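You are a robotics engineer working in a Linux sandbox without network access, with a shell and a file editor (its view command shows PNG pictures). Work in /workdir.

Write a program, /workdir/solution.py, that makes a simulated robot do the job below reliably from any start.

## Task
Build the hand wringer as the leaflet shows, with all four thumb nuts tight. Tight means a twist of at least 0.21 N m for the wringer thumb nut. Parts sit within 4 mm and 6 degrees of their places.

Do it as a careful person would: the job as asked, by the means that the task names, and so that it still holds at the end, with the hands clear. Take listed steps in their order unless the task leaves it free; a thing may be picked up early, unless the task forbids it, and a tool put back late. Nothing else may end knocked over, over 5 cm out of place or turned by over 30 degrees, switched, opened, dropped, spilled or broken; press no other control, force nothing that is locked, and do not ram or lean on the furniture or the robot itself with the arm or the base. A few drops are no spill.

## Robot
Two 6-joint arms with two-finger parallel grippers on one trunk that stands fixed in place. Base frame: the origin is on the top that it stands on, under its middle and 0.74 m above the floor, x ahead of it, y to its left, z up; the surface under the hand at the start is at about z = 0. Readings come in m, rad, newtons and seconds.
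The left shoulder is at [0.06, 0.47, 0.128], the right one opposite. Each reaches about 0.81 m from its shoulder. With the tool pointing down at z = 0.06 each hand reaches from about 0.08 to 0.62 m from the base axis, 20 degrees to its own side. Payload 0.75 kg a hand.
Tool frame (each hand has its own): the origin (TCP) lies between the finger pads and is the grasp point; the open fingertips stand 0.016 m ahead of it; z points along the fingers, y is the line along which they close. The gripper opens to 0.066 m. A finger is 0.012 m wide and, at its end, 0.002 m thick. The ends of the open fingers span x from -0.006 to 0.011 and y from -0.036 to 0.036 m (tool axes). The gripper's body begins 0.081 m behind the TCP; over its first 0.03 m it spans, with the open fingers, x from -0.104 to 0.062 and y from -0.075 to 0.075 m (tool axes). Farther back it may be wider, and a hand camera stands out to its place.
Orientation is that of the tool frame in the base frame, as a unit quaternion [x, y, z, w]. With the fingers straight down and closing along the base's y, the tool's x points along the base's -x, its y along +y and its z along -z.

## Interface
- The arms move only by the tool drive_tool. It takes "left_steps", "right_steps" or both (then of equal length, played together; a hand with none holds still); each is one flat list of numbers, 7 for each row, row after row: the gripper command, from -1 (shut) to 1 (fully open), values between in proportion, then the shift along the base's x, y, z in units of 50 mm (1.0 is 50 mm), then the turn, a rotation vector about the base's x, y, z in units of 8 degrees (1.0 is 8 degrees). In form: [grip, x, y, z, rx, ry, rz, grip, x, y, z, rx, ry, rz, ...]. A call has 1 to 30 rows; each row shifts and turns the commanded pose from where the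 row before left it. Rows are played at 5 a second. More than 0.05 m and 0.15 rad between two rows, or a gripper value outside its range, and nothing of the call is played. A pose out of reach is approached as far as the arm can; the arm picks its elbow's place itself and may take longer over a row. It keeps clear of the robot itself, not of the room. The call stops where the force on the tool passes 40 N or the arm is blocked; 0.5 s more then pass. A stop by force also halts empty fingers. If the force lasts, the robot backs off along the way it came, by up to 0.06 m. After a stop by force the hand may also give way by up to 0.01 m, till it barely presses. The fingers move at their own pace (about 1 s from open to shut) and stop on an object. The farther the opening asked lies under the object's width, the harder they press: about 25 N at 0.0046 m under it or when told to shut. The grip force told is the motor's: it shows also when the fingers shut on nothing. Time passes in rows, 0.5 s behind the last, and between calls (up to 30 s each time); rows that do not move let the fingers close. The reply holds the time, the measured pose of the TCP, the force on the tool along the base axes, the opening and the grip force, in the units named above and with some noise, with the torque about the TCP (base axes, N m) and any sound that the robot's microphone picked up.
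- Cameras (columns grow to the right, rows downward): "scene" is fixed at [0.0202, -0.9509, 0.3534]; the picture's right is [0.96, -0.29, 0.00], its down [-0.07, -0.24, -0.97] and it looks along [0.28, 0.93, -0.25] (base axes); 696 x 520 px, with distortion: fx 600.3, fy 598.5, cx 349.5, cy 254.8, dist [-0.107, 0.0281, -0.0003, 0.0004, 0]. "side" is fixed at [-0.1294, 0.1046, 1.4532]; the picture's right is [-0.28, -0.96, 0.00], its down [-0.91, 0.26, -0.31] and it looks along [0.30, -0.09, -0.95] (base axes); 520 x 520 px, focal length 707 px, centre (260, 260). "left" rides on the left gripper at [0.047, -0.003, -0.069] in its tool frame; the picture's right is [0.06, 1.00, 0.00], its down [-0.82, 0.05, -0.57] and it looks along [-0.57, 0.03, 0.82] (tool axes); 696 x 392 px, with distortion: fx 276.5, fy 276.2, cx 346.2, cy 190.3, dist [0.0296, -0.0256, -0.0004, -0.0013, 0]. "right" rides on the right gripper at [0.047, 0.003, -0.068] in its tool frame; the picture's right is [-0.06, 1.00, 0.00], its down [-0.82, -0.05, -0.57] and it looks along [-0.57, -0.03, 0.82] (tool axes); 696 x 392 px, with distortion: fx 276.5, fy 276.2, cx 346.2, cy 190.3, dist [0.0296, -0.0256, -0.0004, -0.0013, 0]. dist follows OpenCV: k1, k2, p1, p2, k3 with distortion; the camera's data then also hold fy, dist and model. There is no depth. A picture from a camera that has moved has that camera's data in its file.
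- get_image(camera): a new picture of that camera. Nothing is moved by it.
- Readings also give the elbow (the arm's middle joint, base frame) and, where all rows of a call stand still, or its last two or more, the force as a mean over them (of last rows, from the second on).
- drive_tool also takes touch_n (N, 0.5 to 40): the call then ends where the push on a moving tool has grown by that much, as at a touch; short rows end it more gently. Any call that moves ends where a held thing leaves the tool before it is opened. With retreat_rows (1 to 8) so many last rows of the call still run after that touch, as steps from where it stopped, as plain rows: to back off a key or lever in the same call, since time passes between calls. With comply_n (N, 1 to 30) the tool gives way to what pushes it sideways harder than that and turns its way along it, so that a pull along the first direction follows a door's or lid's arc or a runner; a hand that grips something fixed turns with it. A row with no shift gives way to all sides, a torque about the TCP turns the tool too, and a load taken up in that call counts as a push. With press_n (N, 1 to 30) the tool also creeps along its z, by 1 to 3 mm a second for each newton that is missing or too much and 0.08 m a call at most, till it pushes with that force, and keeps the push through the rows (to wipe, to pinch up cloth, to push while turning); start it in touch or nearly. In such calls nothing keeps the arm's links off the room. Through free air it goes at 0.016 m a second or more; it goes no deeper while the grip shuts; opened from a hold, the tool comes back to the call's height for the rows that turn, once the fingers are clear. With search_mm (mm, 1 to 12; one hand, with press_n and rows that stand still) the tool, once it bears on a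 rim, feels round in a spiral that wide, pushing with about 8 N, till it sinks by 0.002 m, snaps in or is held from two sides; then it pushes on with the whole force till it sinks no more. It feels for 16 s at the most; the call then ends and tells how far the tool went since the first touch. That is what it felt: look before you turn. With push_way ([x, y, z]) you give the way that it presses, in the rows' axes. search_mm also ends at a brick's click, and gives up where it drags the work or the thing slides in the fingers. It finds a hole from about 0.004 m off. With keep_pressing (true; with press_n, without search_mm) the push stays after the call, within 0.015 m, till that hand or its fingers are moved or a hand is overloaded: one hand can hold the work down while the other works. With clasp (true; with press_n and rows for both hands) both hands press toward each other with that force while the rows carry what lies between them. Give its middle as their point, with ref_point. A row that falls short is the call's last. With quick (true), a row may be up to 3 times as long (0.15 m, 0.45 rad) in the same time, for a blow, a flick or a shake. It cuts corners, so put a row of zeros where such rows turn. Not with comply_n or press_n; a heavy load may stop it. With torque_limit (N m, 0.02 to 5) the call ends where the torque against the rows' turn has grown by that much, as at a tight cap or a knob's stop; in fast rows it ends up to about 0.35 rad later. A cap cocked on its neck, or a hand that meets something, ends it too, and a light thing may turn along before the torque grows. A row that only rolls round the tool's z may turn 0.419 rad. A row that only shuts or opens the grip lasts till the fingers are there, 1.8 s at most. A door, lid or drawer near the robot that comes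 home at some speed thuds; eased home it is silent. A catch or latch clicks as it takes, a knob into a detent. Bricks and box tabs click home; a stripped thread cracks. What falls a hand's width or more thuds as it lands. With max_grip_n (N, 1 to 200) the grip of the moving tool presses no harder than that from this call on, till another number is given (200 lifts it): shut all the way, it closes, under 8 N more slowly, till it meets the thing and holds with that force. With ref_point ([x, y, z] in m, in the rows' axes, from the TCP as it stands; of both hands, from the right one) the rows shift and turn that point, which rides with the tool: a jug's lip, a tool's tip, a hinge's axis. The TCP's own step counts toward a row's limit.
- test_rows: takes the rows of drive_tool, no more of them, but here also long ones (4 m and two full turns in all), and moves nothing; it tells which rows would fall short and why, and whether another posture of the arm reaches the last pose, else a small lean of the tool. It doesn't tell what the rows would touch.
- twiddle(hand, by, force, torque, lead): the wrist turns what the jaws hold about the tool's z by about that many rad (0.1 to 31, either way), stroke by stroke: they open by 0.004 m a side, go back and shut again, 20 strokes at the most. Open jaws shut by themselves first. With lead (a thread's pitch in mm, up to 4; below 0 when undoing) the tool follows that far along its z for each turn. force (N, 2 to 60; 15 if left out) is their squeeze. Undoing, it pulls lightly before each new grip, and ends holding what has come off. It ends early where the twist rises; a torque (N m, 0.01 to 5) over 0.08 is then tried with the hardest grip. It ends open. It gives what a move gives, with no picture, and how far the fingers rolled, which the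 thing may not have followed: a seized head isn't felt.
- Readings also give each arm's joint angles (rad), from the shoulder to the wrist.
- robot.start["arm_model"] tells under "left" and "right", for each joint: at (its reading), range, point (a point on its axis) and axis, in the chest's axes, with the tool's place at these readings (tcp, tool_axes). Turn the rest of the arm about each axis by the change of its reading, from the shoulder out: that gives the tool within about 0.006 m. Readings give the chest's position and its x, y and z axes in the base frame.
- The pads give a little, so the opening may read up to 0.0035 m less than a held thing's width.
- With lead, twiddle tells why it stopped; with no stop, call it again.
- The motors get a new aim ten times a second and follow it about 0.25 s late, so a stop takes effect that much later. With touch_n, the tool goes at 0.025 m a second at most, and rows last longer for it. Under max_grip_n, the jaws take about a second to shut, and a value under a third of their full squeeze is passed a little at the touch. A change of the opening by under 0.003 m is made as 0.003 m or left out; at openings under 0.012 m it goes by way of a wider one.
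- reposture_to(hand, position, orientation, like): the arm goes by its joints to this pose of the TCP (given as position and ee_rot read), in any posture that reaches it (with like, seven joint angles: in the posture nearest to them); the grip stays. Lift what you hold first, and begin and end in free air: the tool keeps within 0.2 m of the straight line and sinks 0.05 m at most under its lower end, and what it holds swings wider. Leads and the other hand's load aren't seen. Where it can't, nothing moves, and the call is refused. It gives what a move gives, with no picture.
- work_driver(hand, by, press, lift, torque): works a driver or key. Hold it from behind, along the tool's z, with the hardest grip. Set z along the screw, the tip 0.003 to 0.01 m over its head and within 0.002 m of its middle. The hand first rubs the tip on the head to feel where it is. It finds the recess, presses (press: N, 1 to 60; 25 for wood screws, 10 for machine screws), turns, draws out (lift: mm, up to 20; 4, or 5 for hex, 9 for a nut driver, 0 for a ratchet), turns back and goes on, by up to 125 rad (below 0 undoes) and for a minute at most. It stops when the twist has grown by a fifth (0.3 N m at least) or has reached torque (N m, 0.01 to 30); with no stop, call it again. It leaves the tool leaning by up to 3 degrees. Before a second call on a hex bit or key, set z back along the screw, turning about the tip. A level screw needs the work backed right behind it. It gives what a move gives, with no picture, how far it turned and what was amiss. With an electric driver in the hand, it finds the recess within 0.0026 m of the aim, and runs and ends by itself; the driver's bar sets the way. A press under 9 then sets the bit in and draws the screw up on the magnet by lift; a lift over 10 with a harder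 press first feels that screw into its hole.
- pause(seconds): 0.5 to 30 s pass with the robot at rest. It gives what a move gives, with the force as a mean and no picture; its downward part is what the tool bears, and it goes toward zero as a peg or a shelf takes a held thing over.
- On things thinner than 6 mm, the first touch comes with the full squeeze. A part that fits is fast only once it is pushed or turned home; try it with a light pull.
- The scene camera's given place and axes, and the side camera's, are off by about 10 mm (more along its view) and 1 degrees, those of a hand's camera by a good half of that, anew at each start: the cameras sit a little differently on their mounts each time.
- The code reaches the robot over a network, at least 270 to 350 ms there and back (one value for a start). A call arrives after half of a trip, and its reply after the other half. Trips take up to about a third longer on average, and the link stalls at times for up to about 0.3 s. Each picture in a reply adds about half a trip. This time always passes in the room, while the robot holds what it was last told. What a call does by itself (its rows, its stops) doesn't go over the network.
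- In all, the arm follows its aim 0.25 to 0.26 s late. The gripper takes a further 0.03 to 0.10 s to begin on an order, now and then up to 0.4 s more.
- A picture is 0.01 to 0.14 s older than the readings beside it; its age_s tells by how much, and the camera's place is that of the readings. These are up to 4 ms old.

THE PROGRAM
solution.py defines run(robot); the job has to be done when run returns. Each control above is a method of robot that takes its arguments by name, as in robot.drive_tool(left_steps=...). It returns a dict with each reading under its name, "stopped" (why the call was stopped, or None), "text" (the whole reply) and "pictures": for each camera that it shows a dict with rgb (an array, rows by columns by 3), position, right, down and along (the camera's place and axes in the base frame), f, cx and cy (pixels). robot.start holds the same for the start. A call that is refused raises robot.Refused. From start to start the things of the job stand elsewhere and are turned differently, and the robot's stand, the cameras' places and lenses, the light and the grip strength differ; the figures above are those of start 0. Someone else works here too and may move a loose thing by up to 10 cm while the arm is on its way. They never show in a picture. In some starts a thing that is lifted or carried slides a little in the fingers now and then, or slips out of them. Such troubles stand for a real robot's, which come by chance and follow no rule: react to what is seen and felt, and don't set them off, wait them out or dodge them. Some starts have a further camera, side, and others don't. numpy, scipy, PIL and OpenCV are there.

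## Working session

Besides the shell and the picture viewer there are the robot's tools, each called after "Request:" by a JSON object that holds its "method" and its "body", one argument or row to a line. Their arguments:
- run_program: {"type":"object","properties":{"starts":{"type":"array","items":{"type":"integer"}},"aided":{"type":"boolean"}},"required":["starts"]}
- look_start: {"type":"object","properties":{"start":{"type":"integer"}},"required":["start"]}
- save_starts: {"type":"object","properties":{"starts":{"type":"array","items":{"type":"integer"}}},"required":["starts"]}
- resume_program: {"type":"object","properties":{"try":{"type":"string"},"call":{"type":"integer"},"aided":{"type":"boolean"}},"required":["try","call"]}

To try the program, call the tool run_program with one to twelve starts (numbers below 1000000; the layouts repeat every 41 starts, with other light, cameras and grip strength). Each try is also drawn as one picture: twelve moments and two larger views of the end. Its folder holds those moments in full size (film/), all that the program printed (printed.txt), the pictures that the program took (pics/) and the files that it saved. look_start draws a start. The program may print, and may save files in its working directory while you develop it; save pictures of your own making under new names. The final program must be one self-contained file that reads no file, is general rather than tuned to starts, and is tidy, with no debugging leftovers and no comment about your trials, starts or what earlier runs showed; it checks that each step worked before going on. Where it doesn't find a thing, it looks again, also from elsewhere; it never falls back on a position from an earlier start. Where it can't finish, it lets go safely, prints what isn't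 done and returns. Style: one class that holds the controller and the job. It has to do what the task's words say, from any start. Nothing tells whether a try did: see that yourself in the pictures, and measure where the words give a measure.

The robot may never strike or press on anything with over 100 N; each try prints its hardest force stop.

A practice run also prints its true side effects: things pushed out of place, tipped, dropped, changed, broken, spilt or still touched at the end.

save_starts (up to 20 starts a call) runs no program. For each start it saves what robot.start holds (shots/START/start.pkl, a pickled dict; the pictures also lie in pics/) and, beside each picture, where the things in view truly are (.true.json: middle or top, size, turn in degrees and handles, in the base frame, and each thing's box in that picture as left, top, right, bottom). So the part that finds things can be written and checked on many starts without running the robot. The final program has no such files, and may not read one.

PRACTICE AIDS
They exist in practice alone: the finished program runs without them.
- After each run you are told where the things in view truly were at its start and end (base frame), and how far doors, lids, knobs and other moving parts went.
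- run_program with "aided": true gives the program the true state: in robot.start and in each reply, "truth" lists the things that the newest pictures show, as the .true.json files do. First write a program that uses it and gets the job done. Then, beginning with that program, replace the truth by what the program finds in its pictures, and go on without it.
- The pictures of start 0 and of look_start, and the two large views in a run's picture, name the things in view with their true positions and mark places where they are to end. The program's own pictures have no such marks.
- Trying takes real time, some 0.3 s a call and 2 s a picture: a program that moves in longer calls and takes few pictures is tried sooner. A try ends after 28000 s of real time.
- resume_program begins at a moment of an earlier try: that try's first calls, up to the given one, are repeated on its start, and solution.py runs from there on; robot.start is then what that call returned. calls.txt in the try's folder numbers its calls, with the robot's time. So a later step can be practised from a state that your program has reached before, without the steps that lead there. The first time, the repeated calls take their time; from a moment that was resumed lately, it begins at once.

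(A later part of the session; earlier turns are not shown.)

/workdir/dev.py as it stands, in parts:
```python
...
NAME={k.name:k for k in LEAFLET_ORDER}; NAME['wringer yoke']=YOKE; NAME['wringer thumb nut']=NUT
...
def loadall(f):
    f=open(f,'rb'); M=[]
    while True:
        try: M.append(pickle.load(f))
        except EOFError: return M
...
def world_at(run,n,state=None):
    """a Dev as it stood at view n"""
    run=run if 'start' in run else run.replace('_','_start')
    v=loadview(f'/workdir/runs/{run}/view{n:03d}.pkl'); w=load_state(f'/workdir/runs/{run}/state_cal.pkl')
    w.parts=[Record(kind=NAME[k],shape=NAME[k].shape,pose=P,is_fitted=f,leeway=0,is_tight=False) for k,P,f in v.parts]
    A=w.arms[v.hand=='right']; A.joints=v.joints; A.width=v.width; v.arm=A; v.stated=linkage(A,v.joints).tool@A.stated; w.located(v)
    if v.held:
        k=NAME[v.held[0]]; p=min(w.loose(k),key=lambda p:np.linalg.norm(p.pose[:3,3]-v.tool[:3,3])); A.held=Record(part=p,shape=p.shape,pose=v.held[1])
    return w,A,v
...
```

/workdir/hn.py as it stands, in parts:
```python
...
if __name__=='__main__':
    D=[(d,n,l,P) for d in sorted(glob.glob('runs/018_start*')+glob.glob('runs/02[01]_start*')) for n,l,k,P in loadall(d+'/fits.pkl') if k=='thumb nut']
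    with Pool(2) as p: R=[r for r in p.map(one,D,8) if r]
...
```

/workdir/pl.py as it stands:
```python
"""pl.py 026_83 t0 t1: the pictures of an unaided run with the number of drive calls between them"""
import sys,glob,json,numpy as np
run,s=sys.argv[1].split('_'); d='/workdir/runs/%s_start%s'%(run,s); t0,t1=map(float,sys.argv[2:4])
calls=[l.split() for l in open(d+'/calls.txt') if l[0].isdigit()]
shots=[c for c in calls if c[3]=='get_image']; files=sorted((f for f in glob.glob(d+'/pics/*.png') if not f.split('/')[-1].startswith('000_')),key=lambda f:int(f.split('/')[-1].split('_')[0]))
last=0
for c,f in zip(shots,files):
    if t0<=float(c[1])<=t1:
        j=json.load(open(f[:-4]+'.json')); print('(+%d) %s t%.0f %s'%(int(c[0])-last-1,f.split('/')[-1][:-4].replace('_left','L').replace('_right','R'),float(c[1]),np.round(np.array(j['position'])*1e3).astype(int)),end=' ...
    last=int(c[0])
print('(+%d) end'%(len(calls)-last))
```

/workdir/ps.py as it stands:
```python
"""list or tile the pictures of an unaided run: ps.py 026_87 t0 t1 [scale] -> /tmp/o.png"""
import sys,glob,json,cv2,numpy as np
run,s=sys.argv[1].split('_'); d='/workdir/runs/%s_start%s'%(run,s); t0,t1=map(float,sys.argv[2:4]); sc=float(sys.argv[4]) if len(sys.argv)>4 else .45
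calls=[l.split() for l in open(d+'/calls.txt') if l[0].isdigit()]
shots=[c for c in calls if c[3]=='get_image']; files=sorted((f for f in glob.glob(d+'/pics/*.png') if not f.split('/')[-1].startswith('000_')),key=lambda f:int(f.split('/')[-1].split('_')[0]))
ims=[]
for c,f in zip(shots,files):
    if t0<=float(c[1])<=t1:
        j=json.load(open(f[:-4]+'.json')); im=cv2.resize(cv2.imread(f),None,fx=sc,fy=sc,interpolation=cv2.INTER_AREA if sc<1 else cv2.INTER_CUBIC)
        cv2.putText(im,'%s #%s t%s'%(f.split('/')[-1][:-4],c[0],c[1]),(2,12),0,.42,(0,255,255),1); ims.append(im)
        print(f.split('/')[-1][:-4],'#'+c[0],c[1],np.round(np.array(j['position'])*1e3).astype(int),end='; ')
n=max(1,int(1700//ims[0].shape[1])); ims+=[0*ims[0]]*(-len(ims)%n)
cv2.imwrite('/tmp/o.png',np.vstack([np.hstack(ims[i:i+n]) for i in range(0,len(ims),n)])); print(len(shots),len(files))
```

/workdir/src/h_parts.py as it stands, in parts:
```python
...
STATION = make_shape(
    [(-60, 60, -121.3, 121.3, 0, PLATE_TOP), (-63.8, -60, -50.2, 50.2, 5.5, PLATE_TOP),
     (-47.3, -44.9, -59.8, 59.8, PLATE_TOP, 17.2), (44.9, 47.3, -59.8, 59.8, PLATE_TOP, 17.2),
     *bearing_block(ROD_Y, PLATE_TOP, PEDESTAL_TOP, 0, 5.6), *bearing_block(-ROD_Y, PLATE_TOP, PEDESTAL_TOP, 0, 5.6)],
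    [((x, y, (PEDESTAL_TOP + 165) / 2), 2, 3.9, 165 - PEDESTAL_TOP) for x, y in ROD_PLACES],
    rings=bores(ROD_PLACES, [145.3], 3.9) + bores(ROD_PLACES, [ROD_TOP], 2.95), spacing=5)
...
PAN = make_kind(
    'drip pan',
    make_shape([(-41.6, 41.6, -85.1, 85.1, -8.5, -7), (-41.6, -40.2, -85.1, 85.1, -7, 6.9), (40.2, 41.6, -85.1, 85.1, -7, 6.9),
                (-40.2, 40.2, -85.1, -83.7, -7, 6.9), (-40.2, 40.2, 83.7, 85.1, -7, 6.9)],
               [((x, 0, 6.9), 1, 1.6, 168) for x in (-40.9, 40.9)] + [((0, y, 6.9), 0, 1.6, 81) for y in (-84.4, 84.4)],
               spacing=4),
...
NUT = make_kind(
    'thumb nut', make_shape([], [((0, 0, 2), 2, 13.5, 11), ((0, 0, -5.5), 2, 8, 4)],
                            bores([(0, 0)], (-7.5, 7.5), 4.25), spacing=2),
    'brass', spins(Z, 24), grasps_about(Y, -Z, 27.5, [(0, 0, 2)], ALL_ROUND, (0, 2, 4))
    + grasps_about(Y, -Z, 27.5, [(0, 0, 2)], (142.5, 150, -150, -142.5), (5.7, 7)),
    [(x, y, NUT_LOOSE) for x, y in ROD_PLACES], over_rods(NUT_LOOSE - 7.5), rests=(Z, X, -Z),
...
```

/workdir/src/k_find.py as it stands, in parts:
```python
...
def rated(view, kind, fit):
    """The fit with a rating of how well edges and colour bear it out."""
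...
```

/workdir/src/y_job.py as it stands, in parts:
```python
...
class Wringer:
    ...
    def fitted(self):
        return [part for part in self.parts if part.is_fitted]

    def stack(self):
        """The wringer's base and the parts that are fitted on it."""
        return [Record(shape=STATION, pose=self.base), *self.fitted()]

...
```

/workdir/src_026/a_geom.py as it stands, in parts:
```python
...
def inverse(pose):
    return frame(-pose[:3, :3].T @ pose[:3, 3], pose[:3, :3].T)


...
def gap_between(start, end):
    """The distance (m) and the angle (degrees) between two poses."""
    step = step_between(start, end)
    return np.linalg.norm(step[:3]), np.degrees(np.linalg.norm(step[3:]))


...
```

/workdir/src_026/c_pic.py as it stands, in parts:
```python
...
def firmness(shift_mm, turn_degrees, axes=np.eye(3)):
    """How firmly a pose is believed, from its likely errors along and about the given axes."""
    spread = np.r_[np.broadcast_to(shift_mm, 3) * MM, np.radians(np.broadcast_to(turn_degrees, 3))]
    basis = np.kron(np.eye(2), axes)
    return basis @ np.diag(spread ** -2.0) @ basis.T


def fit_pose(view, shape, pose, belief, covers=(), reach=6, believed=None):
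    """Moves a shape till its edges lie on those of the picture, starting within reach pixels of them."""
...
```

```bash
cd /workdir && python pl.py 026_87 850 1200 | fold -w 200; ls runs/026_start87 | head; cat runs/026_start87/pics/100_left.json 2>/dev/null | head -30; cat src/c_pic.py | sed -n 1,170p
```

```text
(+3) 366L t854 [194  93 249] (+1) 368L t858 [224  39 162] (+5) 375L t869 [219  51 144] (+2) 378L t879 [402 -41 278] (+5) 384L t892 [399 -26 190] (+4) 389L t902 [342  16 327] (+1) 391L t906 [ 196 -157 
 150] (+4) 397L t915 [ 195 -188  148] (+2) 400L t930 [395  96 298] (+7) 408L t950 [394  95 271] (+3) 412L t957 [393  95 210] (+2) 415L t963 [394  97 298] (+2) 419R t980 [ 440 -351  125] (+4) 424R t990
 [ 457 -357  118] (+2) 427R t1000 [ 206 -194  153] (+4) 432R t1009 [ 190 -173  142] (+1) 434R t1012 [ 194 -174  180] (+5) 441R t1024 [ 214 -210  184] (+2) 444R t1034 [328 -71 260] (+6) 451R t1048 [324
 -96 211] (+3) 455R t1055 [326 -98 152] (+2) 458R t1061 [ 326 -100  238] (+3) 463L t1078 [340 -76 161] (+6) 470L t1092 [353 -77 149] (+1) 472L t1097 [456  99 293] (+5) 478L t1109 [472  97 268] (+1) 48
0L t1111 [472  97 261] (+1) 482L t1114 [471  98 255] (+3) 486L t1121 [472  98 315] (+2) 489L t1126 [405 106 264] (+7) 498L t1152 [ 244 -123  155] (+6) 505L t1166 [ 241 -139  150] (+1) 507L t1172 [454 
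102 295] (+5) 513L t1184 [450  86 267] (+1) 515L t1186 [450  84 257] (+1) 517L t1188 [448  85 255] (+4) 523L t1197 [451  84 307] (+2) end
calls.txt
film
film.png
pics
printed.txt
solution.py
# ---------------------------------------------------------------- pictures

def make_view(picture):
    """A picture without lens distortion, with the camera's stated pose (x right, y down, z ahead)."""
    focal = np.array([picture['f'], picture.get('fy', picture['f'])])
    centre = np.array([picture['cx'], picture['cy']], float)
    matrix = np.array([[focal[0], 0, centre[0]], [0, focal[1], centre[1]], [0, 0, 1]])
    rgb = np.asarray(picture['rgb'], np.float32)
    size = rgb.shape[1::-1]
    maps = cv2.initUndistortRectifyMap(matrix, np.array(picture.get('dist', [0.0] * 5), float), None, matrix, size,
                                       cv2.CV_32FC1)
    rgb = np.clip(cv2.remap(rgb, *maps, cv2.INTER_CUBIC, borderMode=cv2.BORDER_REPLICATE), 0, 255)
    framed = (maps[0] > 1) & (maps[0] < size[0] - 2) & (maps[1] > 1) & (maps[1] < size[1] - 2)
    u, _, v = np.linalg.svd(np.c_[picture['right'], picture['down'], picture['along']])
    return Record(rgb=cv2.GaussianBlur(rgb, (0, 0), 0.6), focal=focal, centre=centre, framed=framed, usable=framed,
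                  pose=frame(picture['position'], u @ v), mount=frame(), width=0)


def halved(view):
    if not hasattr(view, 'half'):
        view.half = Record(rgb=cv2.pyrDown(view.rgb), focal=view.focal / 2, centre=view.centre / 2, pose=view.pose,
                           usable=view.usable[::2, ::2], arm=view.arm)
    return view.half


def project(view, points):
    seen = carry(inverse(view.pose), points)
    return seen[..., :2] / np.maximum(seen[..., 2:], 1e-3) * view.focal + view.centre


def sight(view, pixels):
    """The directions that the pixels look along."""
    flat = (np.asarray(pixels, float) - view.centre) / view.focal
    return np.concatenate([flat, np.ones(flat.shape[:-1] + (1,))], -1) @ view.pose[:3, :3].T


def point_at_height(view, pixels, height):
    ray = sight(view, pixels)
    return view.pose[:3, 3] + ray * (height - view.pose[2, 3]) / np.minimum(ray[..., 2:], -1e-3)


def sample(image, pixels):
    flat = np.asarray(pixels, np.float32).reshape(-1, 2)
    padded = np.zeros((-(-len(flat) // 256) * 256 or 256, 2), np.float32)
    padded[:len(flat)] = flat
    values = cv2.remap(image, padded.reshape(-1, 256, 2), None, cv2.INTER_LINEAR, borderMode=cv2.BORDER_REPLICATE)
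    return values.reshape(len(padded), -1)[:len(flat)].reshape(np.shape(pixels)[:-1] + image.shape[2:])


def falls_on(mask, pixels):
    column, row = np.round(pixels).astype(int).T
    height, width = mask.shape
    within = (column >= 0) & (column < width) & (row >= 0) & (row < height)
    return within & mask[np.clip(row, 0, height - 1), np.clip(column, 0, width - 1)]


def is_in_sight(view, points):
    """Which points show in the picture: beside the fingers, or between them."""
    seen, pixels = carry(inverse(view.pose), points), project(view, points)
    between = abs(carry(view.mount, seen)[:, 1]) < view.width / 2
    return (seen[:, 2] > 0.02) & (falls_on(view.usable, pixels) | between & falls_on(view.framed, pixels))


def silhouette(view, shape, pose, corner=(0, 0), size=None):
    """Which pixels the shape covers, in a window of the picture."""
    mask = np.zeros(view.usable.shape if size is None else size[::-1], np.uint8)
    for hull in shape.hulls:
        pixels = np.clip(project(view, carry(pose, hull)) - corner, -4000, 4000)
        cv2.fillConvexPoly(mask, cv2.convexHull(np.round(pixels * 8).astype(np.int32)), 1, cv2.LINE_8, 3)
    return mask


def visible_edges(view, shape, pose, covers=()):
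    """The edge samples of a shape that show in a view, where other things (with shape and pose) may cover them."""
    eye = carry(inverse(pose), view.pose[:3, 3])
    points, along = edge_samples(shape, eye)
    facing = ~blocked(shape, points, eye)
    placed = carry(pose, points)
    index = np.flatnonzero(facing & is_in_sight(view, placed))
    for cover in covers:
        back = inverse(cover.pose)
        index = index[~blocked(cover.shape, carry(back, placed[index]), carry(back, view.pose[:3, 3]), 0.7 * MM)]
    pixels = project(view, placed[index])
    run = project(view, carry(pose, points[index] + along[index] * 0.1 * MM)) - pixels
    extent = np.linalg.norm(run, axis=1) * shape.spacing / (0.1 * MM)
    return Record(index=index, points=points[index], pixels=pixels, normals=unit(run)[:, ::-1] * (1, -1),
                  weights=np.clip(extent / 4, 0.05, 1), extent=extent, share=len(index) / max(1, facing.sum()))


def crowds(edges):
    """How many edges of a shape run together at each sample, so that they count as one in the picture."""
    gaps = edges.pixels[:, None].astype(np.float32) - edges.pixels.astype(np.float32)
    across = (gaps * edges.normals[:, None]).sum(-1)
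    near = (abs(across) < 1.5) * np.maximum(1 - np.sqrt((gaps ** 2).sum(-1)) / 8, 0) * (edges.normals @ edges.normals.T) ** 2
    return np.maximum(near @ np.minimum(edges.extent, 8) / 8, 1)


def contrast(change, level):
    """How marked a change of colour is at a given colour; a change of tint counts more than one of shade."""
    level = level + 12
    power = (level ** 2).sum(-1)
    shade = (change * level).sum(-1) / power
    return np.sqrt(shade ** 2 + 2.5 ** 2 * ((change - shade[..., None] * level) ** 2).sum(-1) / power), np.sqrt(power)


def find_edges(view, edges, reach):
    """For each edge sample the three likeliest edges in the picture: their offsets along the normal and strengths."""
    offsets = np.arange(-reach - 1, reach + 1.01, 0.5)
    line = edges.pixels[:, None] + offsets[None, :, None] * edges.normals[:, None]
    aside = edges.normals[:, None, ::-1] * (1.2, -1.2)
    colours = sum(sample(view.rgb, line + k * aside) for k in (-1, 0, 1)) / 3
    strength, level = contrast(colours[:, 2:] - colours[:, :-2], colours[:, 1:-1])
    sharpness = strength * level
    before, here, after, offsets = sharpness[:, :-2], sharpness[:, 1:-1], sharpness[:, 2:], offsets[2:-2]
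    peaks = np.where((here > before) & (here >= after), strength[:, 1:-1], 0)
    exact = offsets + 0.25 * (before - after) / np.minimum(before - 2 * here + after, -1e-9)
    best = np.argsort(-peaks * np.exp(-0.5 * (offsets / reach) ** 2), axis=1)[:, :3]
    strength = np.take_along_axis(peaks, best, 1)
    edges.offsets = np.where(strength > 0, np.take_along_axis(exact, best, 1), 99)
    edges.strengths = strength ** 2 / (strength ** 2 + 0.05 ** 2)
    return edges


def edge_slopes(view, edges, pose, pivot):
    """How each edge sample moves across its edge in the picture as the shape shifts, or turns about a pivot."""
    placed = carry(pose, edges.points)
    seen = carry(inverse(view.pose), placed)
    scaled = edges.normals * view.focal / seen[:, 2:]
    slope = np.c_[scaled, -(scaled * seen[:, :2]).sum(1) / seen[:, 2]] @ view.pose[:3, :3].T
    return np.c_[slope, np.cross(placed - pivot, slope)]


def edge_misfit(view, edges, pose, spread):
    """How far each sample at this pose lies from its likeliest edge, and how much that counts."""
    moved = ((project(view, carry(pose, edges.points)) - edges.pixels) * edges.normals).sum(1)
    gaps = edges.offsets - moved[:, None]
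    likely = edges.strengths / (1 + (gaps / spread) ** 2) ** 2
    pick = np.arange(len(gaps)), likely.argmax(1)
    return gaps[pick], likely[pick] * edges.weights


def firmness(shift_mm, turn_degrees, axes=np.eye(3)):
    """How firmly a pose is believed, from its likely errors along and about the given axes."""
    spread = np.r_[np.broadcast_to(shift_mm, 3) * MM, np.radians(np.broadcast_to(turn_degrees, 3))]
    basis = np.kron(np.eye(2), axes)
    return basis @ np.diag(spread ** -2.0) @ basis.T


def fit_pose(view, shape, pose, belief, covers=(), reach=6, believed=None):
    """Moves a shape till its edges lie on those of the picture, starting within reach pixels of them."""
    believed = pose if believed is None else believed
    stages = [(r, max(0.7, r / 2.5 - 0.2)) for r in (16, 11, 8, 5, 3.5, 2.5, 2) if r <= max(reach, 2.5)]
    for width, spread in stages:
        edges = visible_edges(view, shape, pose, covers)
        if len(edges.index) < 8:
            return Record(pose=pose, firmness=np.zeros((6, 6)), support=0.0, share=0.0)
        find_edges(view, edges, width)
        for _ in range(3):
            (gaps, weights), slopes = edge_misfit(view, edges, pose, spread), edge_slopes(view, edges, pose, pose[:3, 3])
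            weighted = slopes.T * weights * 0.5 / spread ** 2
            pose = nudged(pose, np.linalg.solve(weighted @ slopes + belief,
                                                weighted @ gaps + belief @ step_between(pose, believed)))
    edges.weights = edges.weights / crowds(edges)
    return Record(pose=pose, firmness=weighted @ slopes, share=edges.share,
                  support=edge_misfit(view, edges, pose, 1.5)[1].sum() / edges.weights.sum())
```

```bash
cd /workdir && python ps.py 026_87 1095 1200 0.6; sed -n '470,492p' runs/026_start87/calls.txt | cut -c1-200
```

```text
472_left #425 1097.2 [456  99 293]; 478_left #431 1108.7 [472  97 268]; 480_left #433 1111.1 [472  97 261]; 482_left #435 1113.8 [471  98 255]; 486_left #439 1121.0 [472  98 315]; 489_left #442 1126.2 [405 106 264]; 498_left #450 1151.7 [ 244 -123  155]; 505_left #457 1165.6 [ 241 -139  150]; 507_left #459 1172.3 [454 102 295]; 513_left #465 1183.8 [450  86 267]; 515_left #467 1186.1 [450  84 257]; 517_left #469 1188.5 [448  85 255]; 523_left #474 1197.4 [451  84 307]; 931 931
470 1190.5 s drive_tool
471 1192.2 s drive_tool
472 1193.7 s drive_tool
473 1196.9 s drive_tool
474 1197.4 s get_image
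475 1201.0 s drive_tool
476 1202.7 s drive_tool
477 1203.1 s get_image
478 1208.7 s drive_tool
479 1211.8 s drive_tool
480 1212.2 s get_image
481 1215.2 s drive_tool
482 1217.5 s drive_tool
483 1219.7 s drive_tool
484 1222.0 s drive_tool
485 1223.7 s drive_tool
486 1226.0 s drive_tool
487 1227.9 s drive_tool
488 1228.3 s get_image
489 1236.8 s drive_tool
490 1240.2 s drive_tool
491 1240.6 s get_image
492 1242.9 s drive_tool
```

View /tmp/o.png

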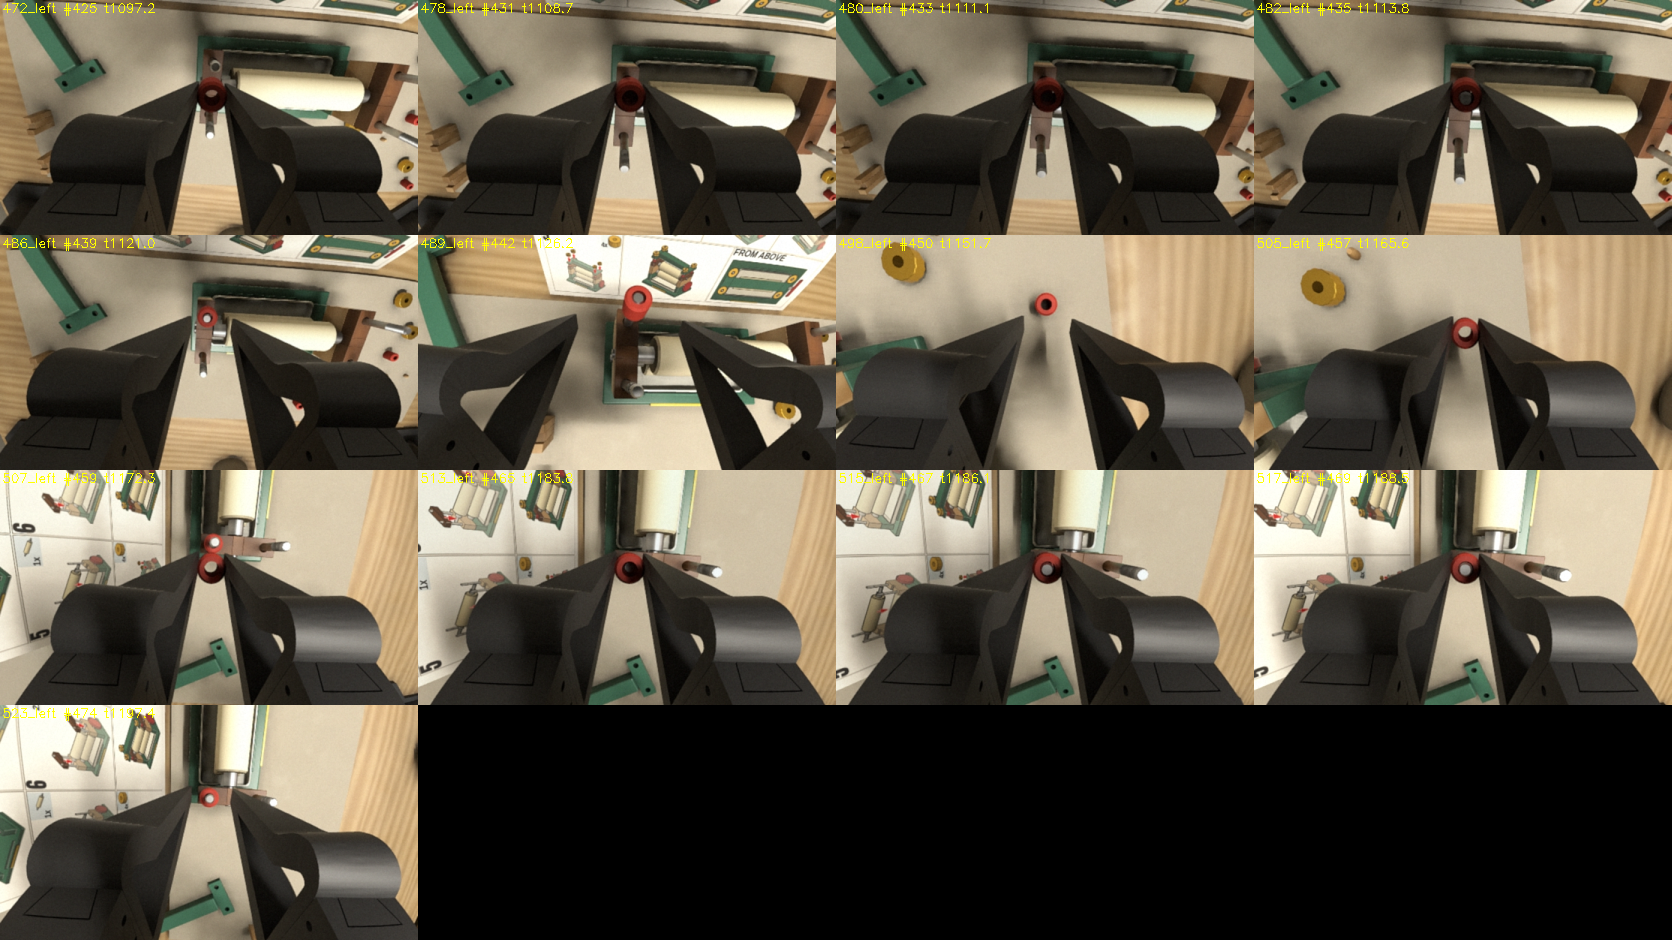

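```bash
cd /workdir && for f in runs/02[0-5]_start*/log.txt; do awk -v f=$f '/STATE/{st=$2} / plan /{pl=$0; n=0} /aim v/{aim=1} /relay to/{aim=2} / plan /{aim=0} /err/{n++} /left the tool/ && /!!/{print substr(f,6,12), st, "aim",aim,"moves",n, substr($0,1,60)}' $f; done | cut -c1-130; grep -c . runs/026_start*/printed.txt; cat runs/026_start*/printed.txt | sed 's/row [0-9]*//' | cut -c1-110 | sort | uniq -c | sort -rn
```

```text
020_start24/ rubber3 aim 0 moves 3   !! #608 stopped in row 2 (right hand): the held thing left
020_start24/ rubber3 aim 0 moves 3   !! #629 stopped in row 2 (right hand): the held thing left
020_start26/ rubber0 aim 1 moves 29   !! #531 stopped in row 5 (left hand): the held thing left 
021_start2/l drip0 aim 2 moves 5   !! #111 stopped in row 5 (right hand): the held thing left
021_start2/l drip0 aim 2 moves 6   !! #152 stopped in row 6 (right hand): the held thing left
021_start2/l thumb3 aim 0 moves 5   !! #611 stopped in row 12 (right hand): the held thing lef
021_start37/ yoke0 aim 0 moves 5   !! #423 stopped in row 5 (left hand): the held thing left 
022_start23/ cal aim 1 moves 13   !! #177 stopped in row 6 (left hand): the held thing left 
022_start23/ cal aim 1 moves 13   !! #179 stopped in row 5 (left hand): the held thing left 
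024_start55/ tall0 aim 0 moves 4   !! #147 stopped in row 5 (right hand): the held thing left
024_start55/ tall0 aim 0 moves 5   !! #175 stopped in row 5 (left hand): the held thing left 
024_start55/ rubber1 aim 1 moves 14   !! #382 stopped in row 11 (left hand): the held thing left
024_start55/ rubber1 aim 1 moves 18   !! #393 stopped in row 7 (left hand): the held thing left 
024_start57/ yoke0 aim 0 moves 7   !! #407 stopped in row 6 (left hand): the held thing left 
024_start61/ yoke0 aim 0 moves 5   !! #367 stopped in row 5 (left hand): the held thing left 
024_start62/ yoke0 aim 0 moves 6   !! #548 stopped in row 4 (left hand): the held thing left 
024_start62/ thumb2 aim 0 moves 4   !! #654 stopped in row 5 (right hand): the held thing left
024_start63/ thumb2 aim 0 moves 6   !! #455 stopped in row 5 (right hand): the held thing left
025_start64/ thumb3 aim 0 moves 3   !! #497 stopped in row 5 (right hand): the held thing left
025_start69/ short0 aim 0 moves 4   !! #211 stopped in row 1 (right hand): the held thing left
runs/026_start40/printed.txt:10
runs/026_start76/printed.txt:4
runs/026_start77/printed.txt:7
runs/026_start78/printed.txt:4
runs/026_start79/printed.txt:6
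runs/026_start80/printed.txt:4
runs/026_start82/printed.txt:5
runs/026_start83/printed.txt:3
runs/026_start84/printed.txt:7
runs/026_start85/printed.txt:5
runs/026_start86/printed.txt:3
runs/026_start87/printed.txt:23
     16 there is no rubber buffer to be seen
     14 the rubber buffer has shifted too far in the fingers
     11 The wringer is built and its four thumb nuts are tight.
      5 the rubber buffer lies otherwise than it seemed
      5 the left arm was stopped: stopped in  (left hand): the held thing left the tool; the commanded pose is now the
      4 the thumb nut lies otherwise than it seemed
      4 the short bearing block lies otherwise than it seemed
      3 the rubber buffer is no longer where it was
      3 the left arm was stopped: stopped in  (left hand): the force on the tool passed its limit at 40 N (the reading
      2 the fingers have strayed from a thumb nut
      2 the drip pan is no longer where it was
      2 the base of the wringer does not show where it was
      1 the thumb nut is no longer where it was
      1 the short bearing block is no longer where it was
      1 the rubber buffer is not in the fingers as it should be
      1 the rubber buffer has not stayed in its place
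      1 the rubber buffer could not be fitted
      1 the right arm was stopped: stopped in  (right hand): the held thing left the tool; the commanded pose is now t
      1 the fingers did not close on the rubber buffer as they should
      1 the fingers did not close on a thumb nut as they should
      1 no hand can get at a drive roller
      1 Not done: rubber buffer: 1 not fitted; yoke: 1 not fitted; thumb nut: 4 not fitted; thumb nut: 4 not shown to 
```

```bash
cd /workdir && cat src/j_plan.py src/i_room.py
```

```text
# ---------------------------------------------------------------- choosing grasps and places to look from

PICK_BACK, PLACE_BACK, LIFT = 50 * MM, 30 * MM, 35 * MM
PICK_GAP, PLACE_GAP = 6 * MM, 3.5 * MM
NUT_OPENING, NUT_GRIP_DEPTH, STROKE_STEP = 35 * MM, 6.5, 0.135
RELAY_SPOTS = [(x, y, 0) for x in (-0.19, -0.15, -0.11) for y in np.arange(-0.3, 0.16, 0.03)]


def posture_costs(arm, room, tools, width, goal, leeway):
    """How awkward tool poses at a goal are, along with the way to them and back from them; infinite where out of reach."""
    costs = np.full(len(tools), np.inf)
    index = np.flatnonzero(tools[:, 2, 2] < -np.cos(np.radians(goal.lean)))
    corners = [(x, width / MM / 2 + 4, 16) for x in (-3, 11.5)] + PALM_CORNERS
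    corners = np.array([(x, side * y, z) for x, y, z in corners for side in (-1, 1)]) * MM
    corners = corners @ tools[index, :3, :3].swapaxes(1, 2) + tools[index, None, :3, 3]
    index, least = index[height_over_ground(room, corners).min(1) > 1 * MM - leeway], -15 * leeway
    joints, spare = readings_for(arm, tools[index])
    index, joints, spare = index[spare > least], joints[spare > least], spare[spare > least]
    tools = tools[index]
    for each in [backed_off(tools, goal.back)] + [shifted(tools, offset) for offset in goal.way]:
        other, other_spare = readings_for(arm, each)
        spare = np.where(abs(other - joints).max(-1, initial=0) < 1.5, np.minimum(spare, other_spare), -1)
    looking_down = -tools[:, 2, :3] @ arm.mount[:3, 2]
    costs[index] = np.where(spare > least, 2.5 * (1 + tools[:, 2, 2]) + 1.0 * (1 - looking_down)
                            + 3.0 * goal.needs_top_view * ramp(looking_down, 0.55, 0.4)
                            + 14 * np.maximum(0.3 - spare, 0) ** 2 + 0.02 * joints[:, 5] ** 2, np.inf)
    for each in room.shunned:
        is_near = np.linalg.norm(tools[:, :3, 3] - each[:3, 3], axis=1) < 0.03
        costs[index] += 0.8 * is_near * ramp(np.einsum('nij,ij->n', tools[:, :3, :3], each[:3, :3]), 2.6, 2.95)
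    return costs


def crowding(room, tool, width, way, back, leeway):
    """How tight it gets for the hand at a pose, on its way there and on its way back; infinite where it would touch."""
    corners = [tool] + [shifted(tool, offset) for offset in way[::-1]]
    path = [tool[None], line_between(tool, backed_off(tool, back), 16 * MM)]
    path, cost = np.concatenate(path + [line_between(a, b, 28 * MM) for a, b in zip(corners, corners[1:])]), 0
    for body, weight, enough in zip(hand_bodies(width), (1.2, 3.0), (5 * MM, 11 * MM)):
        least = enough
        for each in path:
            least = min(least, clearance(room, [body], each))
            if least < 1.2 * MM - leeway:
                return np.inf
        cost += weight * (1 - least / enough) ** 2
    return cost


def cheapest(estimates, cost_of, tries):
    """The least cost and its index, where no cost is under its estimate; options with good estimates are tried first."""
    best = (np.inf, 0)
    for index in np.argsort(estimates)[:tries]:
        if estimates[index] + 0.1 >= best[0]:
            break
        best = min(best, (cost_of(index), index))
    return best


def make_goal(poses, way, costs=0.0, lean=61, is_source=False, is_final=False, needs_top_view=False):
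    """Poses that a part may be taken from or put in, with the way to them and how far the tool may lean there."""
    return Record(poses=poses, way=way, costs=costs, lean=lean, is_final=is_final, needs_top_view=needs_top_view, approaches={},
                  back=PICK_BACK if is_source else PLACE_BACK, gap=PICK_GAP if is_source else PLACE_GAP)


def make_approach(arm, room, goal, grasps, leeway=0):
    """The ways to bring the hand to a goal: estimates by grasp and pose, and the best free one for a grasp.

    The leeway (m) is taken off the usual margins."""
    tools = goal.poses @ np.array([each.pose for each in grasps])[:, None]
    narrowest = min(each.width for each in grasps) + 2 * goal.gap
    costs = posture_costs(arm, room, tools.reshape(-1, 4, 4), narrowest, goal, leeway)
    costs = costs.reshape(tools.shape[:2]) + goal.costs

    @cache
    def best_with(g):
        width = grasps[g].width + 2 * goal.gap
        return cheapest(costs[g], lambda k: costs[g, k] + crowding(room, tools[g, k], width, goal.way, goal.back, leeway), 16)

    return Record(costs=costs, best_with=best_with)


def approach_to(arm, room, goal, kind, leeway=0):
    if arm.hand not in goal.approaches:
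        goal.approaches[arm.hand] = make_approach(arm, room, goal, kind.grasps, leeway)
    return goal.approaches[arm.hand]


def ways_to_pick(arm, room, part):
    source = make_goal(part.pose @ part.kind.symmetries, [LIFT * Z], lean=61 + 3 * part.leeway / MM, is_source=True)
    return approach_to(arm, room, source, part.kind, part.leeway)


def plan_transfer(arm, room, part, goal):
    """The best grasp for one hand to take a part to a goal; its cost is infinite if there is none."""
    kind = part.kind
    pick, place = ways_to_pick(arm, room, part), approach_to(arm, room, goal, kind)
    own = np.array([each.cost for each in kind.grasps])

    def cost_of(g):
        picking = pick.best_with(g)[0]
        return picking if picking == np.inf else own[g] + picking + place.best_with(g)[0]

    cost, g = cheapest(own + pick.costs.min(1) + place.costs.min(1), cost_of, 120)
    grasp = kind.symmetries[pick.best_with(g)[1]] @ kind.grasps[g].pose if cost < np.inf else None
    return Record(cost=cost, arm=arm, part=part, grasp=grasp, width=kind.grasps[g].width)


def picking_cost(arm, room, part):
    pick = ways_to_pick(arm, room, part)
    return cheapest(pick.costs.min(1), lambda g: pick.best_with(g)[0], 120)[0]


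def is_under(things, station, part):
    """Whether a part would meet one of some things if it were lifted straight up."""
    room = make_room(things, station)
    return min(clearance(room, [part], frame(height * Z)) for height in np.arange(14, 50, 6) * MM) < 3 * MM


def way_up(arm, room, tool, is_covered):
    """Poses that lift a laden hand off the ground; where something hangs over its part, by way of the freest side."""
    def merit(way):
        gaps = [clearance(room, hand_bodies(arm.width, arm.held), each)
                for a, b in zip(way, way[1:]) for each in line_between(a, b, 5 * MM)]
        return readings_for(arm, way)[1].min() > 0, min(gaps) + np.mean(gaps) / 5

    sides = [30 * MM * yawed(yaw) @ X for yaw in range(0, 360, 30)]
    ways = [shifted(tool, np.array([5 * MM * Z, side + 5 * MM * Z, side + LIFT * Z])) for side in sides]
    return max(ways, key=merit) if is_covered else [shifted(tool, LIFT * Z)]


def onward_costs(arm, room, kind, variants, onward):
    """What it costs one hand to take a part on to a goal, for each of some poses that are given in all their symmetries."""
    place = approach_to(arm, room, onward, kind)
    placing = place.costs.min(1) + [each.cost for each in kind.grasps]
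    useful = [g for g in np.argsort(placing)[:150] if placing[g] < np.inf]
    if onward.is_final:
        useful = list(islice((g for g in useful if place.best_with(g)[0] < np.inf), 40))
        placing[useful] = [place.best_with(g)[0] + kind.grasps[g].cost for g in useful]
    if not useful:
        return np.full(len(variants), np.inf)
    grasps, source = [kind.grasps[g] for g in useful], make_goal(variants.reshape(-1, 4, 4), [LIFT * Z], is_source=True)
    estimates = (make_approach(arm, room, source, grasps).costs + placing[useful, None]).reshape(len(grasps), *variants.shape[:2])

    def cost_of(p, index):
        g, s = divmod(index, variants.shape[1])
        width = grasps[g].width + 2 * PICK_GAP
        return estimates[g, p, s] + crowding(room, variants[p, s] @ grasps[g].pose, width, source.way, PICK_BACK, 0)

    return np.array([cheapest(estimates[:, p].ravel(), partial(cost_of, p), 6)[0] for p in range(len(variants))])


def relay_goal(arms, room, kind, station, onward):
    """Poses on the mat from which one of the hands can take a part on to a goal, with what that will cost."""
    spots = carry(station, RELAY_SPOTS)
    low = room.points[room.points[:, 2] < 0.12, :2]
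    free = np.array([np.linalg.norm(low - spot[:2], axis=1).min() for spot in spots]) - radius_of(kind.shape)
    appeal, chosen = np.minimum(free, 0.04) - 0.08 * abs(spots[:, 1]), []
    for _ in range(5):
        chosen.append(np.argmax(np.where(free > 8 * MM, appeal, -9)))
        appeal -= 0.03 * np.exp(-np.sum((spots - spots[chosen[-1]]) ** 2, axis=1) / 0.06 ** 2)
    poses = np.array([grounded(station, kind.shape, frame(spots[k], axes)) for k in chosen for axes in kind.rests])
    variants = poses[:, None] @ kind.symmetries
    costs = np.min([onward_costs(arm, room, kind, variants, onward) for arm in arms], axis=0)
    costs += np.repeat(np.where(free[chosen] > 8 * MM, 10 * np.maximum(0.04 - free[chosen], 0), np.inf), len(kind.rests))
    is_useful = costs < np.inf
    return make_goal(variants[is_useful].reshape(-1, 4, 4), [25 * MM * Z], np.repeat(costs[is_useful], len(kind.symmetries)))


LOOKING_AXES = np.array([turn(np.radians(tilt) * yawed(azimuth) @ X) @ yawed(roll) @ np.diag([-1.0, 1, -1])
                         for tilt in (0, 15, 30, 45, 58) for azimuth in range(0, 360 if tilt else 1, 22)
                         for roll in range(0, 360, 30)])


def viewpoints(arm, points, distance, direction):
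    """Joint angles from which the hand's camera sees the points past the fingers, the best along the direction first."""
    rays = LOOKING_AXES @ unit(30 * MM * Z - arm.mount[:3, 3])
    middle = (points.min(0) + points.max(0)) / 2
    tools = frame(middle - distance * rays - LOOKING_AXES @ arm.mount[:3, 3], LOOKING_AXES)
    joints, spare = readings_for(arm, tools)
    on_tool = (points - tools[:, None, :3, 3]) @ LOOKING_AXES
    hidden = 1 - falls_on(arm.window.usable, project(arm.window, on_tool.reshape(-1, 3))).reshape(len(tools), -1).mean(1)
    costs = (12 * np.sum((rays - unit(direction)) ** 2, axis=1) + 5 * hidden + 12 * np.maximum(0.3 - spare, 0) ** 2
             + 0.3 * np.linalg.norm(joints - arm.joints, axis=1))
    return [joints[k] for k in np.argsort(costs) if spare[k] > 0]


def blur_of(view, shape, pose, covers, focus, belief):
    """How unsure (m) a fit in this view leaves the level position of a shape at a focus."""
    edges = visible_edges(view, shape, pose, covers)
    slopes = edge_slopes(view, edges, pose, focus)
    return np.sqrt(np.trace(np.linalg.inv(slopes.T * edges.weights * 0.1 @ slopes + belief)[:2, :2]))


def sighting_poses(arm, tool, station, things, focus):
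    """Poses near that of a laden tool, first those from which the camera sees most of the station near a focus."""
    view, scored = Record(**{**vars(arm.window), 'pose': arm.mount}), []
    mask_fingers(view, frame(), arm.width)
    for x, y, z in product((-0.015, 0, 0.015, 0.03), (-0.05, -0.025, 0, 0.025, 0.05), (0, 0.02)):
        offset = x * unit(tool[:3, 0] * (1, 1, 0)) + y * unit(tool[:3, 1] * (1, 1, 0)) + z * Z
        view.pose = shifted(tool, offset) @ arm.mount
        covers = [*placed_on(shifted(tool, offset), [arm.held]), *things]
        scored.append((blur_of(view, STATION, station, covers, focus, firmness(2, 0.6)) + 0.004 * np.linalg.norm(offset),
                       tuple(offset)))
    return [shifted(tool, np.array(offset)) for _, offset in sorted(scored)]


def turning_stroke(arm, room, nut, leans=(0, 12, -12, 24, -24, 36, -36, 48, -48)):
    """Tool poses that go clockwise round a tight nut's axis, as far as the arm and the yoke's bar allow."""
    best, (fingers, palm) = (-np.inf, []), hand_bodies(NUT_OPENING)
    for lean in np.radians(leans):
        axes = turn(Y * lean) @ np.diag([-1.0, 1, -1])
        depth = (NUT_GRIP_DEPTH - 5.2 * abs(np.sin(lean))) / np.cos(lean)
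        grasp = frame((2 * Z - axes @ (4, 0, 16 - depth)) * MM, axes)
        tools = nut @ frame(axes=spun(2, -STROKE_STEP * np.arange(80))) @ grasp
        joints, spare = readings_for(arm, tools)
        spare, run = np.minimum(spare, readings_for(arm, shifted(tools, LIFT * Z))[1] + 0.1), []
        for index, tool in enumerate(tools):
            if (spare[index] < 0.12 or clearance(room, [palm], tool) < 10 * MM
                    or clearance(room, [fingers], shifted(tool, 3 * MM * Z)) < 3 * MM):
                run = []
                continue
            run = run[-27:] + [index] if run and abs(joints[index] - joints[index - 1]).max() < 0.4 else [index]
            merit = np.log(len(run)) - 0.6 * abs(lean) + min(spare[run].min(), 0.3)
            best = max(best, (merit, tools[run]), key=lambda each: each[0])
    return best[1]


def patch_around(centre, half):
    return np.array([np.add(centre, (x, y, 0)) for x, y in product(np.linspace(-half, half, 5), repeat=2)])


# ---------------------------------------------------------------- keeping clear of things

AMPLE = 15 * MM


def probes_of(shape):
    if not hasattr(shape, 'probes'):
        shape.probes = surface_points(shape, min(max(1.3 * shape.spacing, 4 * MM), 16 * MM)).astype(np.float32)
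    return shape.probes


def make_room(things, station, shunned=()):
    """What a hand must not touch: points on all the things, and the table with its mat; and tool poses better avoided."""
    points = [carry(each.pose, probes_of(each.shape)) for each in things]
    return Record(points=np.concatenate(points).astype(np.float32), from_base=inverse(station), shunned=shunned)


def hand_bodies(width, held=None):
    """The solids that ride on a tool, with their poses on it."""
    fingers = fingers_at(int(round(width / MM)))
    return [Record(shape=fingers, pose=frame()), Record(shape=PALM, pose=frame())] + ([held] if held else [])


def placed_on(tool, bodies):
    return [Record(shape=body.shape, pose=tool @ body.pose) for body in bodies]


def arm_bodies(arm, joints):
    """The forearm, the hand and what it holds, where they are at these joint angles."""
    links = linkage(arm, true_joints(arm, joints, arm.errors))
    forearm = Record(shape=FOREARM, pose=frame(links.wrist, swing(Z, links.wrist - links.elbow)))
    return [forearm] + placed_on(links.tool, hand_bodies(arm.width, arm.held))


def height_over_ground(room, points):
    return np.minimum(points[..., 2], distance_to(MAT, carry(room.from_base, points)))


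def clearance(room, bodies, tool):
    """The smallest gap, up to an ample one, between the room and the bodies at this pose of the tool."""
    least = AMPLE
    for body in bodies:
        pose, shape = tool @ body.pose, body.shape
        points = carry(inverse(pose).astype(np.float32), room.points)
        for axis in (2, 0, 1):
            points = points[abs(2 * points[:, axis] - shape.low[axis] - shape.high[axis])
                            < shape.high[axis] - shape.low[axis] + 2 * least]
        if len(points):
            least = min(least, distance_to(shape, points).min())
        least = min(least, height_over_ground(room, carry(pose, shape.corners)).min())
    return least


def line_between(start, end, spacing):
    """Poses along a straight way, the start left out; a turn counts as its arc at 0.15 m."""
    step = step_between(start, end)
    count = max(1, int(np.ceil(max(np.linalg.norm(step[:3]), 0.15 * np.linalg.norm(step[3:])) / spacing)))
    return np.array([nudged(start, step * (k + 1) / count) for k in range(count)])


def joint_line(arm, start, end, spacing):
    """Joint angles along a straight way in joint space, the start left out, with about this spacing of the tool."""
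    tools = linkage(arm, np.linspace(start, end, 9)).tool
    steps = step_between(tools[:-1], tools[1:])
    longest = max(np.linalg.norm(steps[:, :3], axis=1).max(), 0.25 * np.linalg.norm(steps[:, 3:], axis=1).max())
    return np.linspace(start, end, max(1, int(np.ceil(8 * longest / spacing))) + 1)[1:]


def find_route(room, arm, bodies, start, goal, margin):
    """Corners in joint space of a free way to the goal, lifting the hand as little as needed; None if there is none."""
    ends = true_tool(arm, np.array([start, goal]))
    gaps = np.array([clearance(room, bodies, each) for each in ends])

    @cache
    def is_free(a, b):
        for tool in true_tool(arm, joint_line(arm, np.array(a), np.array(b), 14 * MM)):
            away = np.linalg.norm(ends[:, :3, 3] - tool[:3, 3], axis=1)
            if clearance(room, bodies, tool) < min(margin, *(gaps + 0.2 * np.maximum(away - 0.03, 0))) - 1.5 * MM:
                return False
        return True

    def lifted(joints, by):
        return np.clip(joints + by * np.array([0, -1, 0, 0, 1, 0]), arm.limits[:, 0] + 0.1, arm.limits[:, 1] - 0.1)

    def ways_out(joints, tool):
        straight = readings_for(arm, np.array([shifted(tool, 0.04 * Z), backed_off(tool, 0.05), shifted(tool, 0.09 * Z)]))[0]
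        straight = [each for each in straight if abs(each - joints).max() < 0.8]
        return [joints, lifted(joints, 0.12), *straight, *(lifted(joints, by) for by in (0.25, 0.42, 0.6))]

    pairs = product(enumerate(ways_out(start, ends[0])), enumerate(ways_out(goal, ends[1])))
    detours = [(a[1], b[1]) for a, b in sorted(pairs, key=lambda pair: pair[0][0] + pair[1][0])]
    scatter = np.random.default_rng(0).normal(0, (0.15, 0.1, 0.15, 0.1, 0.1, 0.1), (40, 2, 6))
    detours += [(lifted(start + a, 0.3), lifted(goal + b, 0.3)) for a, b in scatter]
    for first, second in detours:
        corners = [tuple(each) for each in (start, first, second, goal)]
        between = [each for each in corners[1:3] if each not in corners[::3]]
        if all(joints_for(arm, linkage(arm, each).tool)[1] > -0.05 for each in between):
            if all(corners[k] == corners[k + 1] or is_free(corners[k], corners[k + 1]) for k in (0, 2, 1)):
                return [np.array(b) for a, b in zip(corners, corners[1:]) if a != b]
    return None
```

```bash
cd /workdir && cat > /tmp/n12.py <<'E'
import sys; sys.path.insert(0,'/workdir')
from dev import *
import dev,collections; dev.log=lambda *a:None
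R=collections.defaultdict(list)
for d in sorted(glob.glob('runs/02[0345]_start*')):
    run=d[5:].replace('start','')
    if not os.path.exists(d+'/fits.pkl') or not os.path.exists(d+'/state_cal.pkl'): continue
    for n,label,name,pose in loadall(d+'/fits.pkl'):
        kind=NAME.get(name)
        if not label.startswith('inplace') or kind is None: continue
        try: w,A,v=world_at(run,n)
        except Exception as e: continue
        me=min([p for p in w.fitted() if p.kind is kind],key=lambda p:np.linalg.norm(p.pose[:3,3]-pose[:3,3]),default=None)
        if me is None: continue
        v.pose=w.base@inverse(fit_pose(v,STATION,w.base,firmness(2,.25),w.fitted(),5).pose)@v.pose
        f=rated(v,kind,fit_pose(v,kind.shape,me.pose,firmness((2,2,1.5),1),[e for e in w.stack() if e is not me],5))
        ok=f.share>.08 and f.support>(.33 if kind.is_large else .46) and gap_between(f.pose,me.pose)[0]<.0038
        if ok: R[kind.name+(' tight' if kind is NUT and me.pose[2,3]<.167 else '')].append((round(f.rating,2),round(f.support,2),round(f.share,2),run,n))
for k in R: print(k,len(R[k]),sorted(R[k])[:5])
E
timeout 550 python /tmp/n12.py; rm -f log.txt fits.pkl
```

```text
drip pan 48 [(np.float64(0.32), np.float64(0.45), np.float64(0.95), '023_47', 28), (np.float64(0.34), np.float64(0.42), np.float64(0.88), '023_52', 27), (np.float64(0.37), np.float64(0.36), np.float64(0.93), '025_69', 30), (np.float64(0.42), np.float64(0.63), np.float64(1.0), '023_43', 30), (np.float64(0.46), np.float64(0.51), np.float64(0.76), '020_17', 27)]
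drive roller 48 [(np.float64(0.55), np.float64(0.46), np.float64(0.85), '020_24', 38), (np.float64(0.57), np.float64(0.49), np.float64(0.92), '020_29', 36), (np.float64(0.59), np.float64(0.51), np.float64(0.87), '025_69', 36), (np.float64(0.59), np.float64(0.51), np.float64(0.89), '025_67', 36), (np.float64(0.59), np.float64(0.52), np.float64(0.85), '023_47', 34)]
tall bearing block 96 [(np.float64(0.5), np.float64(0.84), np.float64(0.25), '025_72', 42), (np.float64(0.55), np.float64(0.79), np.float64(0.23), '024_54', 38), (np.float64(0.6), np.float64(0.84), np.float64(0.26), '024_63', 43), (np.float64(0.64), np.float64(0.79), np.float64(0.32), '023_45', 58), (np.float64(0.66), np.float64(0.81), np.float64(0.31), '020_22', 52)]
pressure roller 48 [(np.float64(0.62), np.float64(0.54), np.float64(0.93), '023_43', 58), (np.float64(0.63), np.float64(0.54), np.float64(0.93), '024_56', 66), (np.float64(0.65), np.float64(0.57), np.float64(0.93), '023_47', 56), (np.float64(0.67), np.float64(0.59), np.float64(0.93), '024_63', 55), (np.float64(0.68), np.float64(0.59), np.float64(0.94), '020_16', 64)]
short bearing block 96 [(np.float64(0.47), np.float64(0.92), np.float64(0.24), '024_60', 82), (np.float64(0.82), np.float64(0.72), np.float64(0.62), '023_42', 71), (np.float64(0.82), np.float64(0.73), np.float64(0.63), '020_29', 75), (np.float64(0.84), np.float64(0.93), np.float64(0.4), '023_41', 75), (np.float64(0.85), np.float64(0.75), np.float64(0.61), '025_64', 64)]
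rubber buffer 190 [(np.float64(0.53), np.float64(0.92), np.float64(0.09), '020_24', 191), (np.float64(0.55), np.float64(0.65), np.float64(0.32), '025_74', 84), (np.float64(0.56), np.float64(0.49), np.float64(0.63), '020_29', 97), (np.float64(0.56), np.float64(0.5), np.float64(0.62), '024_60', 104), (np.float64(0.56), np.float64(0.83), np.float64(0.18), '020_30', 118)]
yoke 45 [(np.float64(0.76), np.float64(0.64), np.float64(0.8), '023_47', 114), (np.float64(0.79), np.float64(0.66), np.float64(0.8), '020_29', 118), (np.float64(0.79), np.float64(0.66), np.float64(0.8), '025_64', 113), (np.float64(0.79), np.float64(0.67), np.float64(0.8), '020_11', 118), (np.float64(0.79), np.float64(0.67), np.float64(0.81), '023_45', 145)]
thumb nut 182 [(np.float64(0.73), np.float64(0.62), np.float64(0.93), '020_26', 209), (np.float64(0.74), np.float64(0.67), np.float64(0.91), '024_59', 164), (np.float64(0.75), np.float64(0.66), np.float64(0.92), '025_65', 183), (np.float64(0.77), np.float64(0.7), np.float64(0.93), '025_72', 135), (np.float64(0.78), np.float64(0.67), np.float64(0.94), '023_51', 151)]
thumb nut tight 43 [(np.float64(0.61), np.float64(0.84), np.float64(0.22), '025_73', 161), (np.float64(0.7), np.float64(0.71), np.float64(0.43), '025_68', 143), (np.float64(0.7), np.float64(0.71), np.float64(0.44), '025_69', 150), (np.float64(0.7), np.float64(0.81), np.float64(0.34), '025_66', 156), (np.float64(0.72), np.float64(0.77), np.float64(0.4), '025_70', 159)]
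```

```bash
cd /workdir && cat > /tmp/n13.py <<'E'
import sys; sys.path.insert(0,'/workdir')
from dev import *
import dev,collections; dev.log=lambda *a:None
R=[]
for d in sorted(glob.glob('runs/02[345]_start*')):
    run=d[5:].replace('start','')
    if not os.path.exists(d+'/state_cal.pkl'): continue
    for n in (2,3,6,7,8,11):
        try: w,A,v=world_at(run,n)
        except Exception as e: print(e); continue
        v.pose=w.base@inverse(fit_pose(v,STATION,w.base,firmness(2,.25),[],5).pose)@v.pose
        P=w.base@PAN.places[0]
        f=rated(v,PAN,fit_pose(v,PAN.shape,P,firmness((2,2,1.5),1),w.stack(),5))
        R.append((round(float(f.rating),2),round(float(f.support),2),round(f.share,2),run,n))
print(len(R),sorted(R)[-8:],sum(r[1]>.33 for r in R))
E
timeout 550 python /tmp/n13.py; rm -f log.txt fits.pkl; cat ed.py
```

```text
216 [(0.05, 0.28, np.float64(0.87), '024_63', 2), (0.05, 0.35, np.float64(0.75), '023_45', 6), (0.06, 0.24, np.float64(0.86), '024_62', 2), (0.06, 0.25, np.float64(1.0), '025_73', 2), (0.06, 0.29, np.float64(0.91), '023_44', 2), (0.06, 0.29, np.float64(0.99), '023_45', 2), (0.07, 0.27, np.float64(0.82), '023_52', 2), (0.08, 0.3, np.float64(0.9), '025_64', 2)] 83
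def sub(f,a,b,n=1):
    f=f if '/' in f or f.endswith('dev.py') else [g for g in __import__('glob').glob('/workdir/src/%s_*.py'%f)][0]
    s=open(f).read(); assert a in s,(f,a[:80]); open(f,'w').write(s.replace(a,b,n))
def swap(f,start,end,new):
    """replaces from `start` up to (not including) `end`"""
    f=f if '/' in f or f.endswith('dev.py') else [g for g in __import__('glob').glob('/workdir/src/%s_*.py'%f)][0]
    s=open(f).read(); i=s.index(start); j=s.index(end,i+len(start)) if end else len(s); open(f,'w').write(s[:i]+new+s[j:])
```

```bash
cd /workdir && grep -h "40 N" runs/026_start*/printed.txt; grep -h "force on the tool" runs/02[0-5]_start*/log.txt | cut -c1-330; grep -c "force on the tool" runs/0{18,20,21,22,23,24,25}_start*/log.txt | grep -v ':0'
```

```text
the left arm was stopped: stopped in row 2 (left hand): the force on the tool passed its limit at 40 N (the readings are from after the stop); the commanded pose is now the measured one
the left arm was stopped: stopped in row 5 (left hand): the force on the tool passed its limit at 40 N (the readings are from after the stop); the commanded pose is now the measured one
the left arm was stopped: stopped in row 3 (left hand): the force on the tool passed its limit at 40 N (the readings are from after the stop); the commanded pose is now the measured one
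  !! #658 stopped in row 1 (left hand): the force on the tool passed its limit at 40 N (the readings are from after the stop); the commanded pose is now the measured one []
 SETBACK the left arm was stopped: stopped in row 1 (left hand): the force on the tool passed its limit at 40 N (the readings are from after the stop); the commanded pose is now the measured one
runs/018_start14/log.txt:4
runs/021_start33/log.txt:2
```

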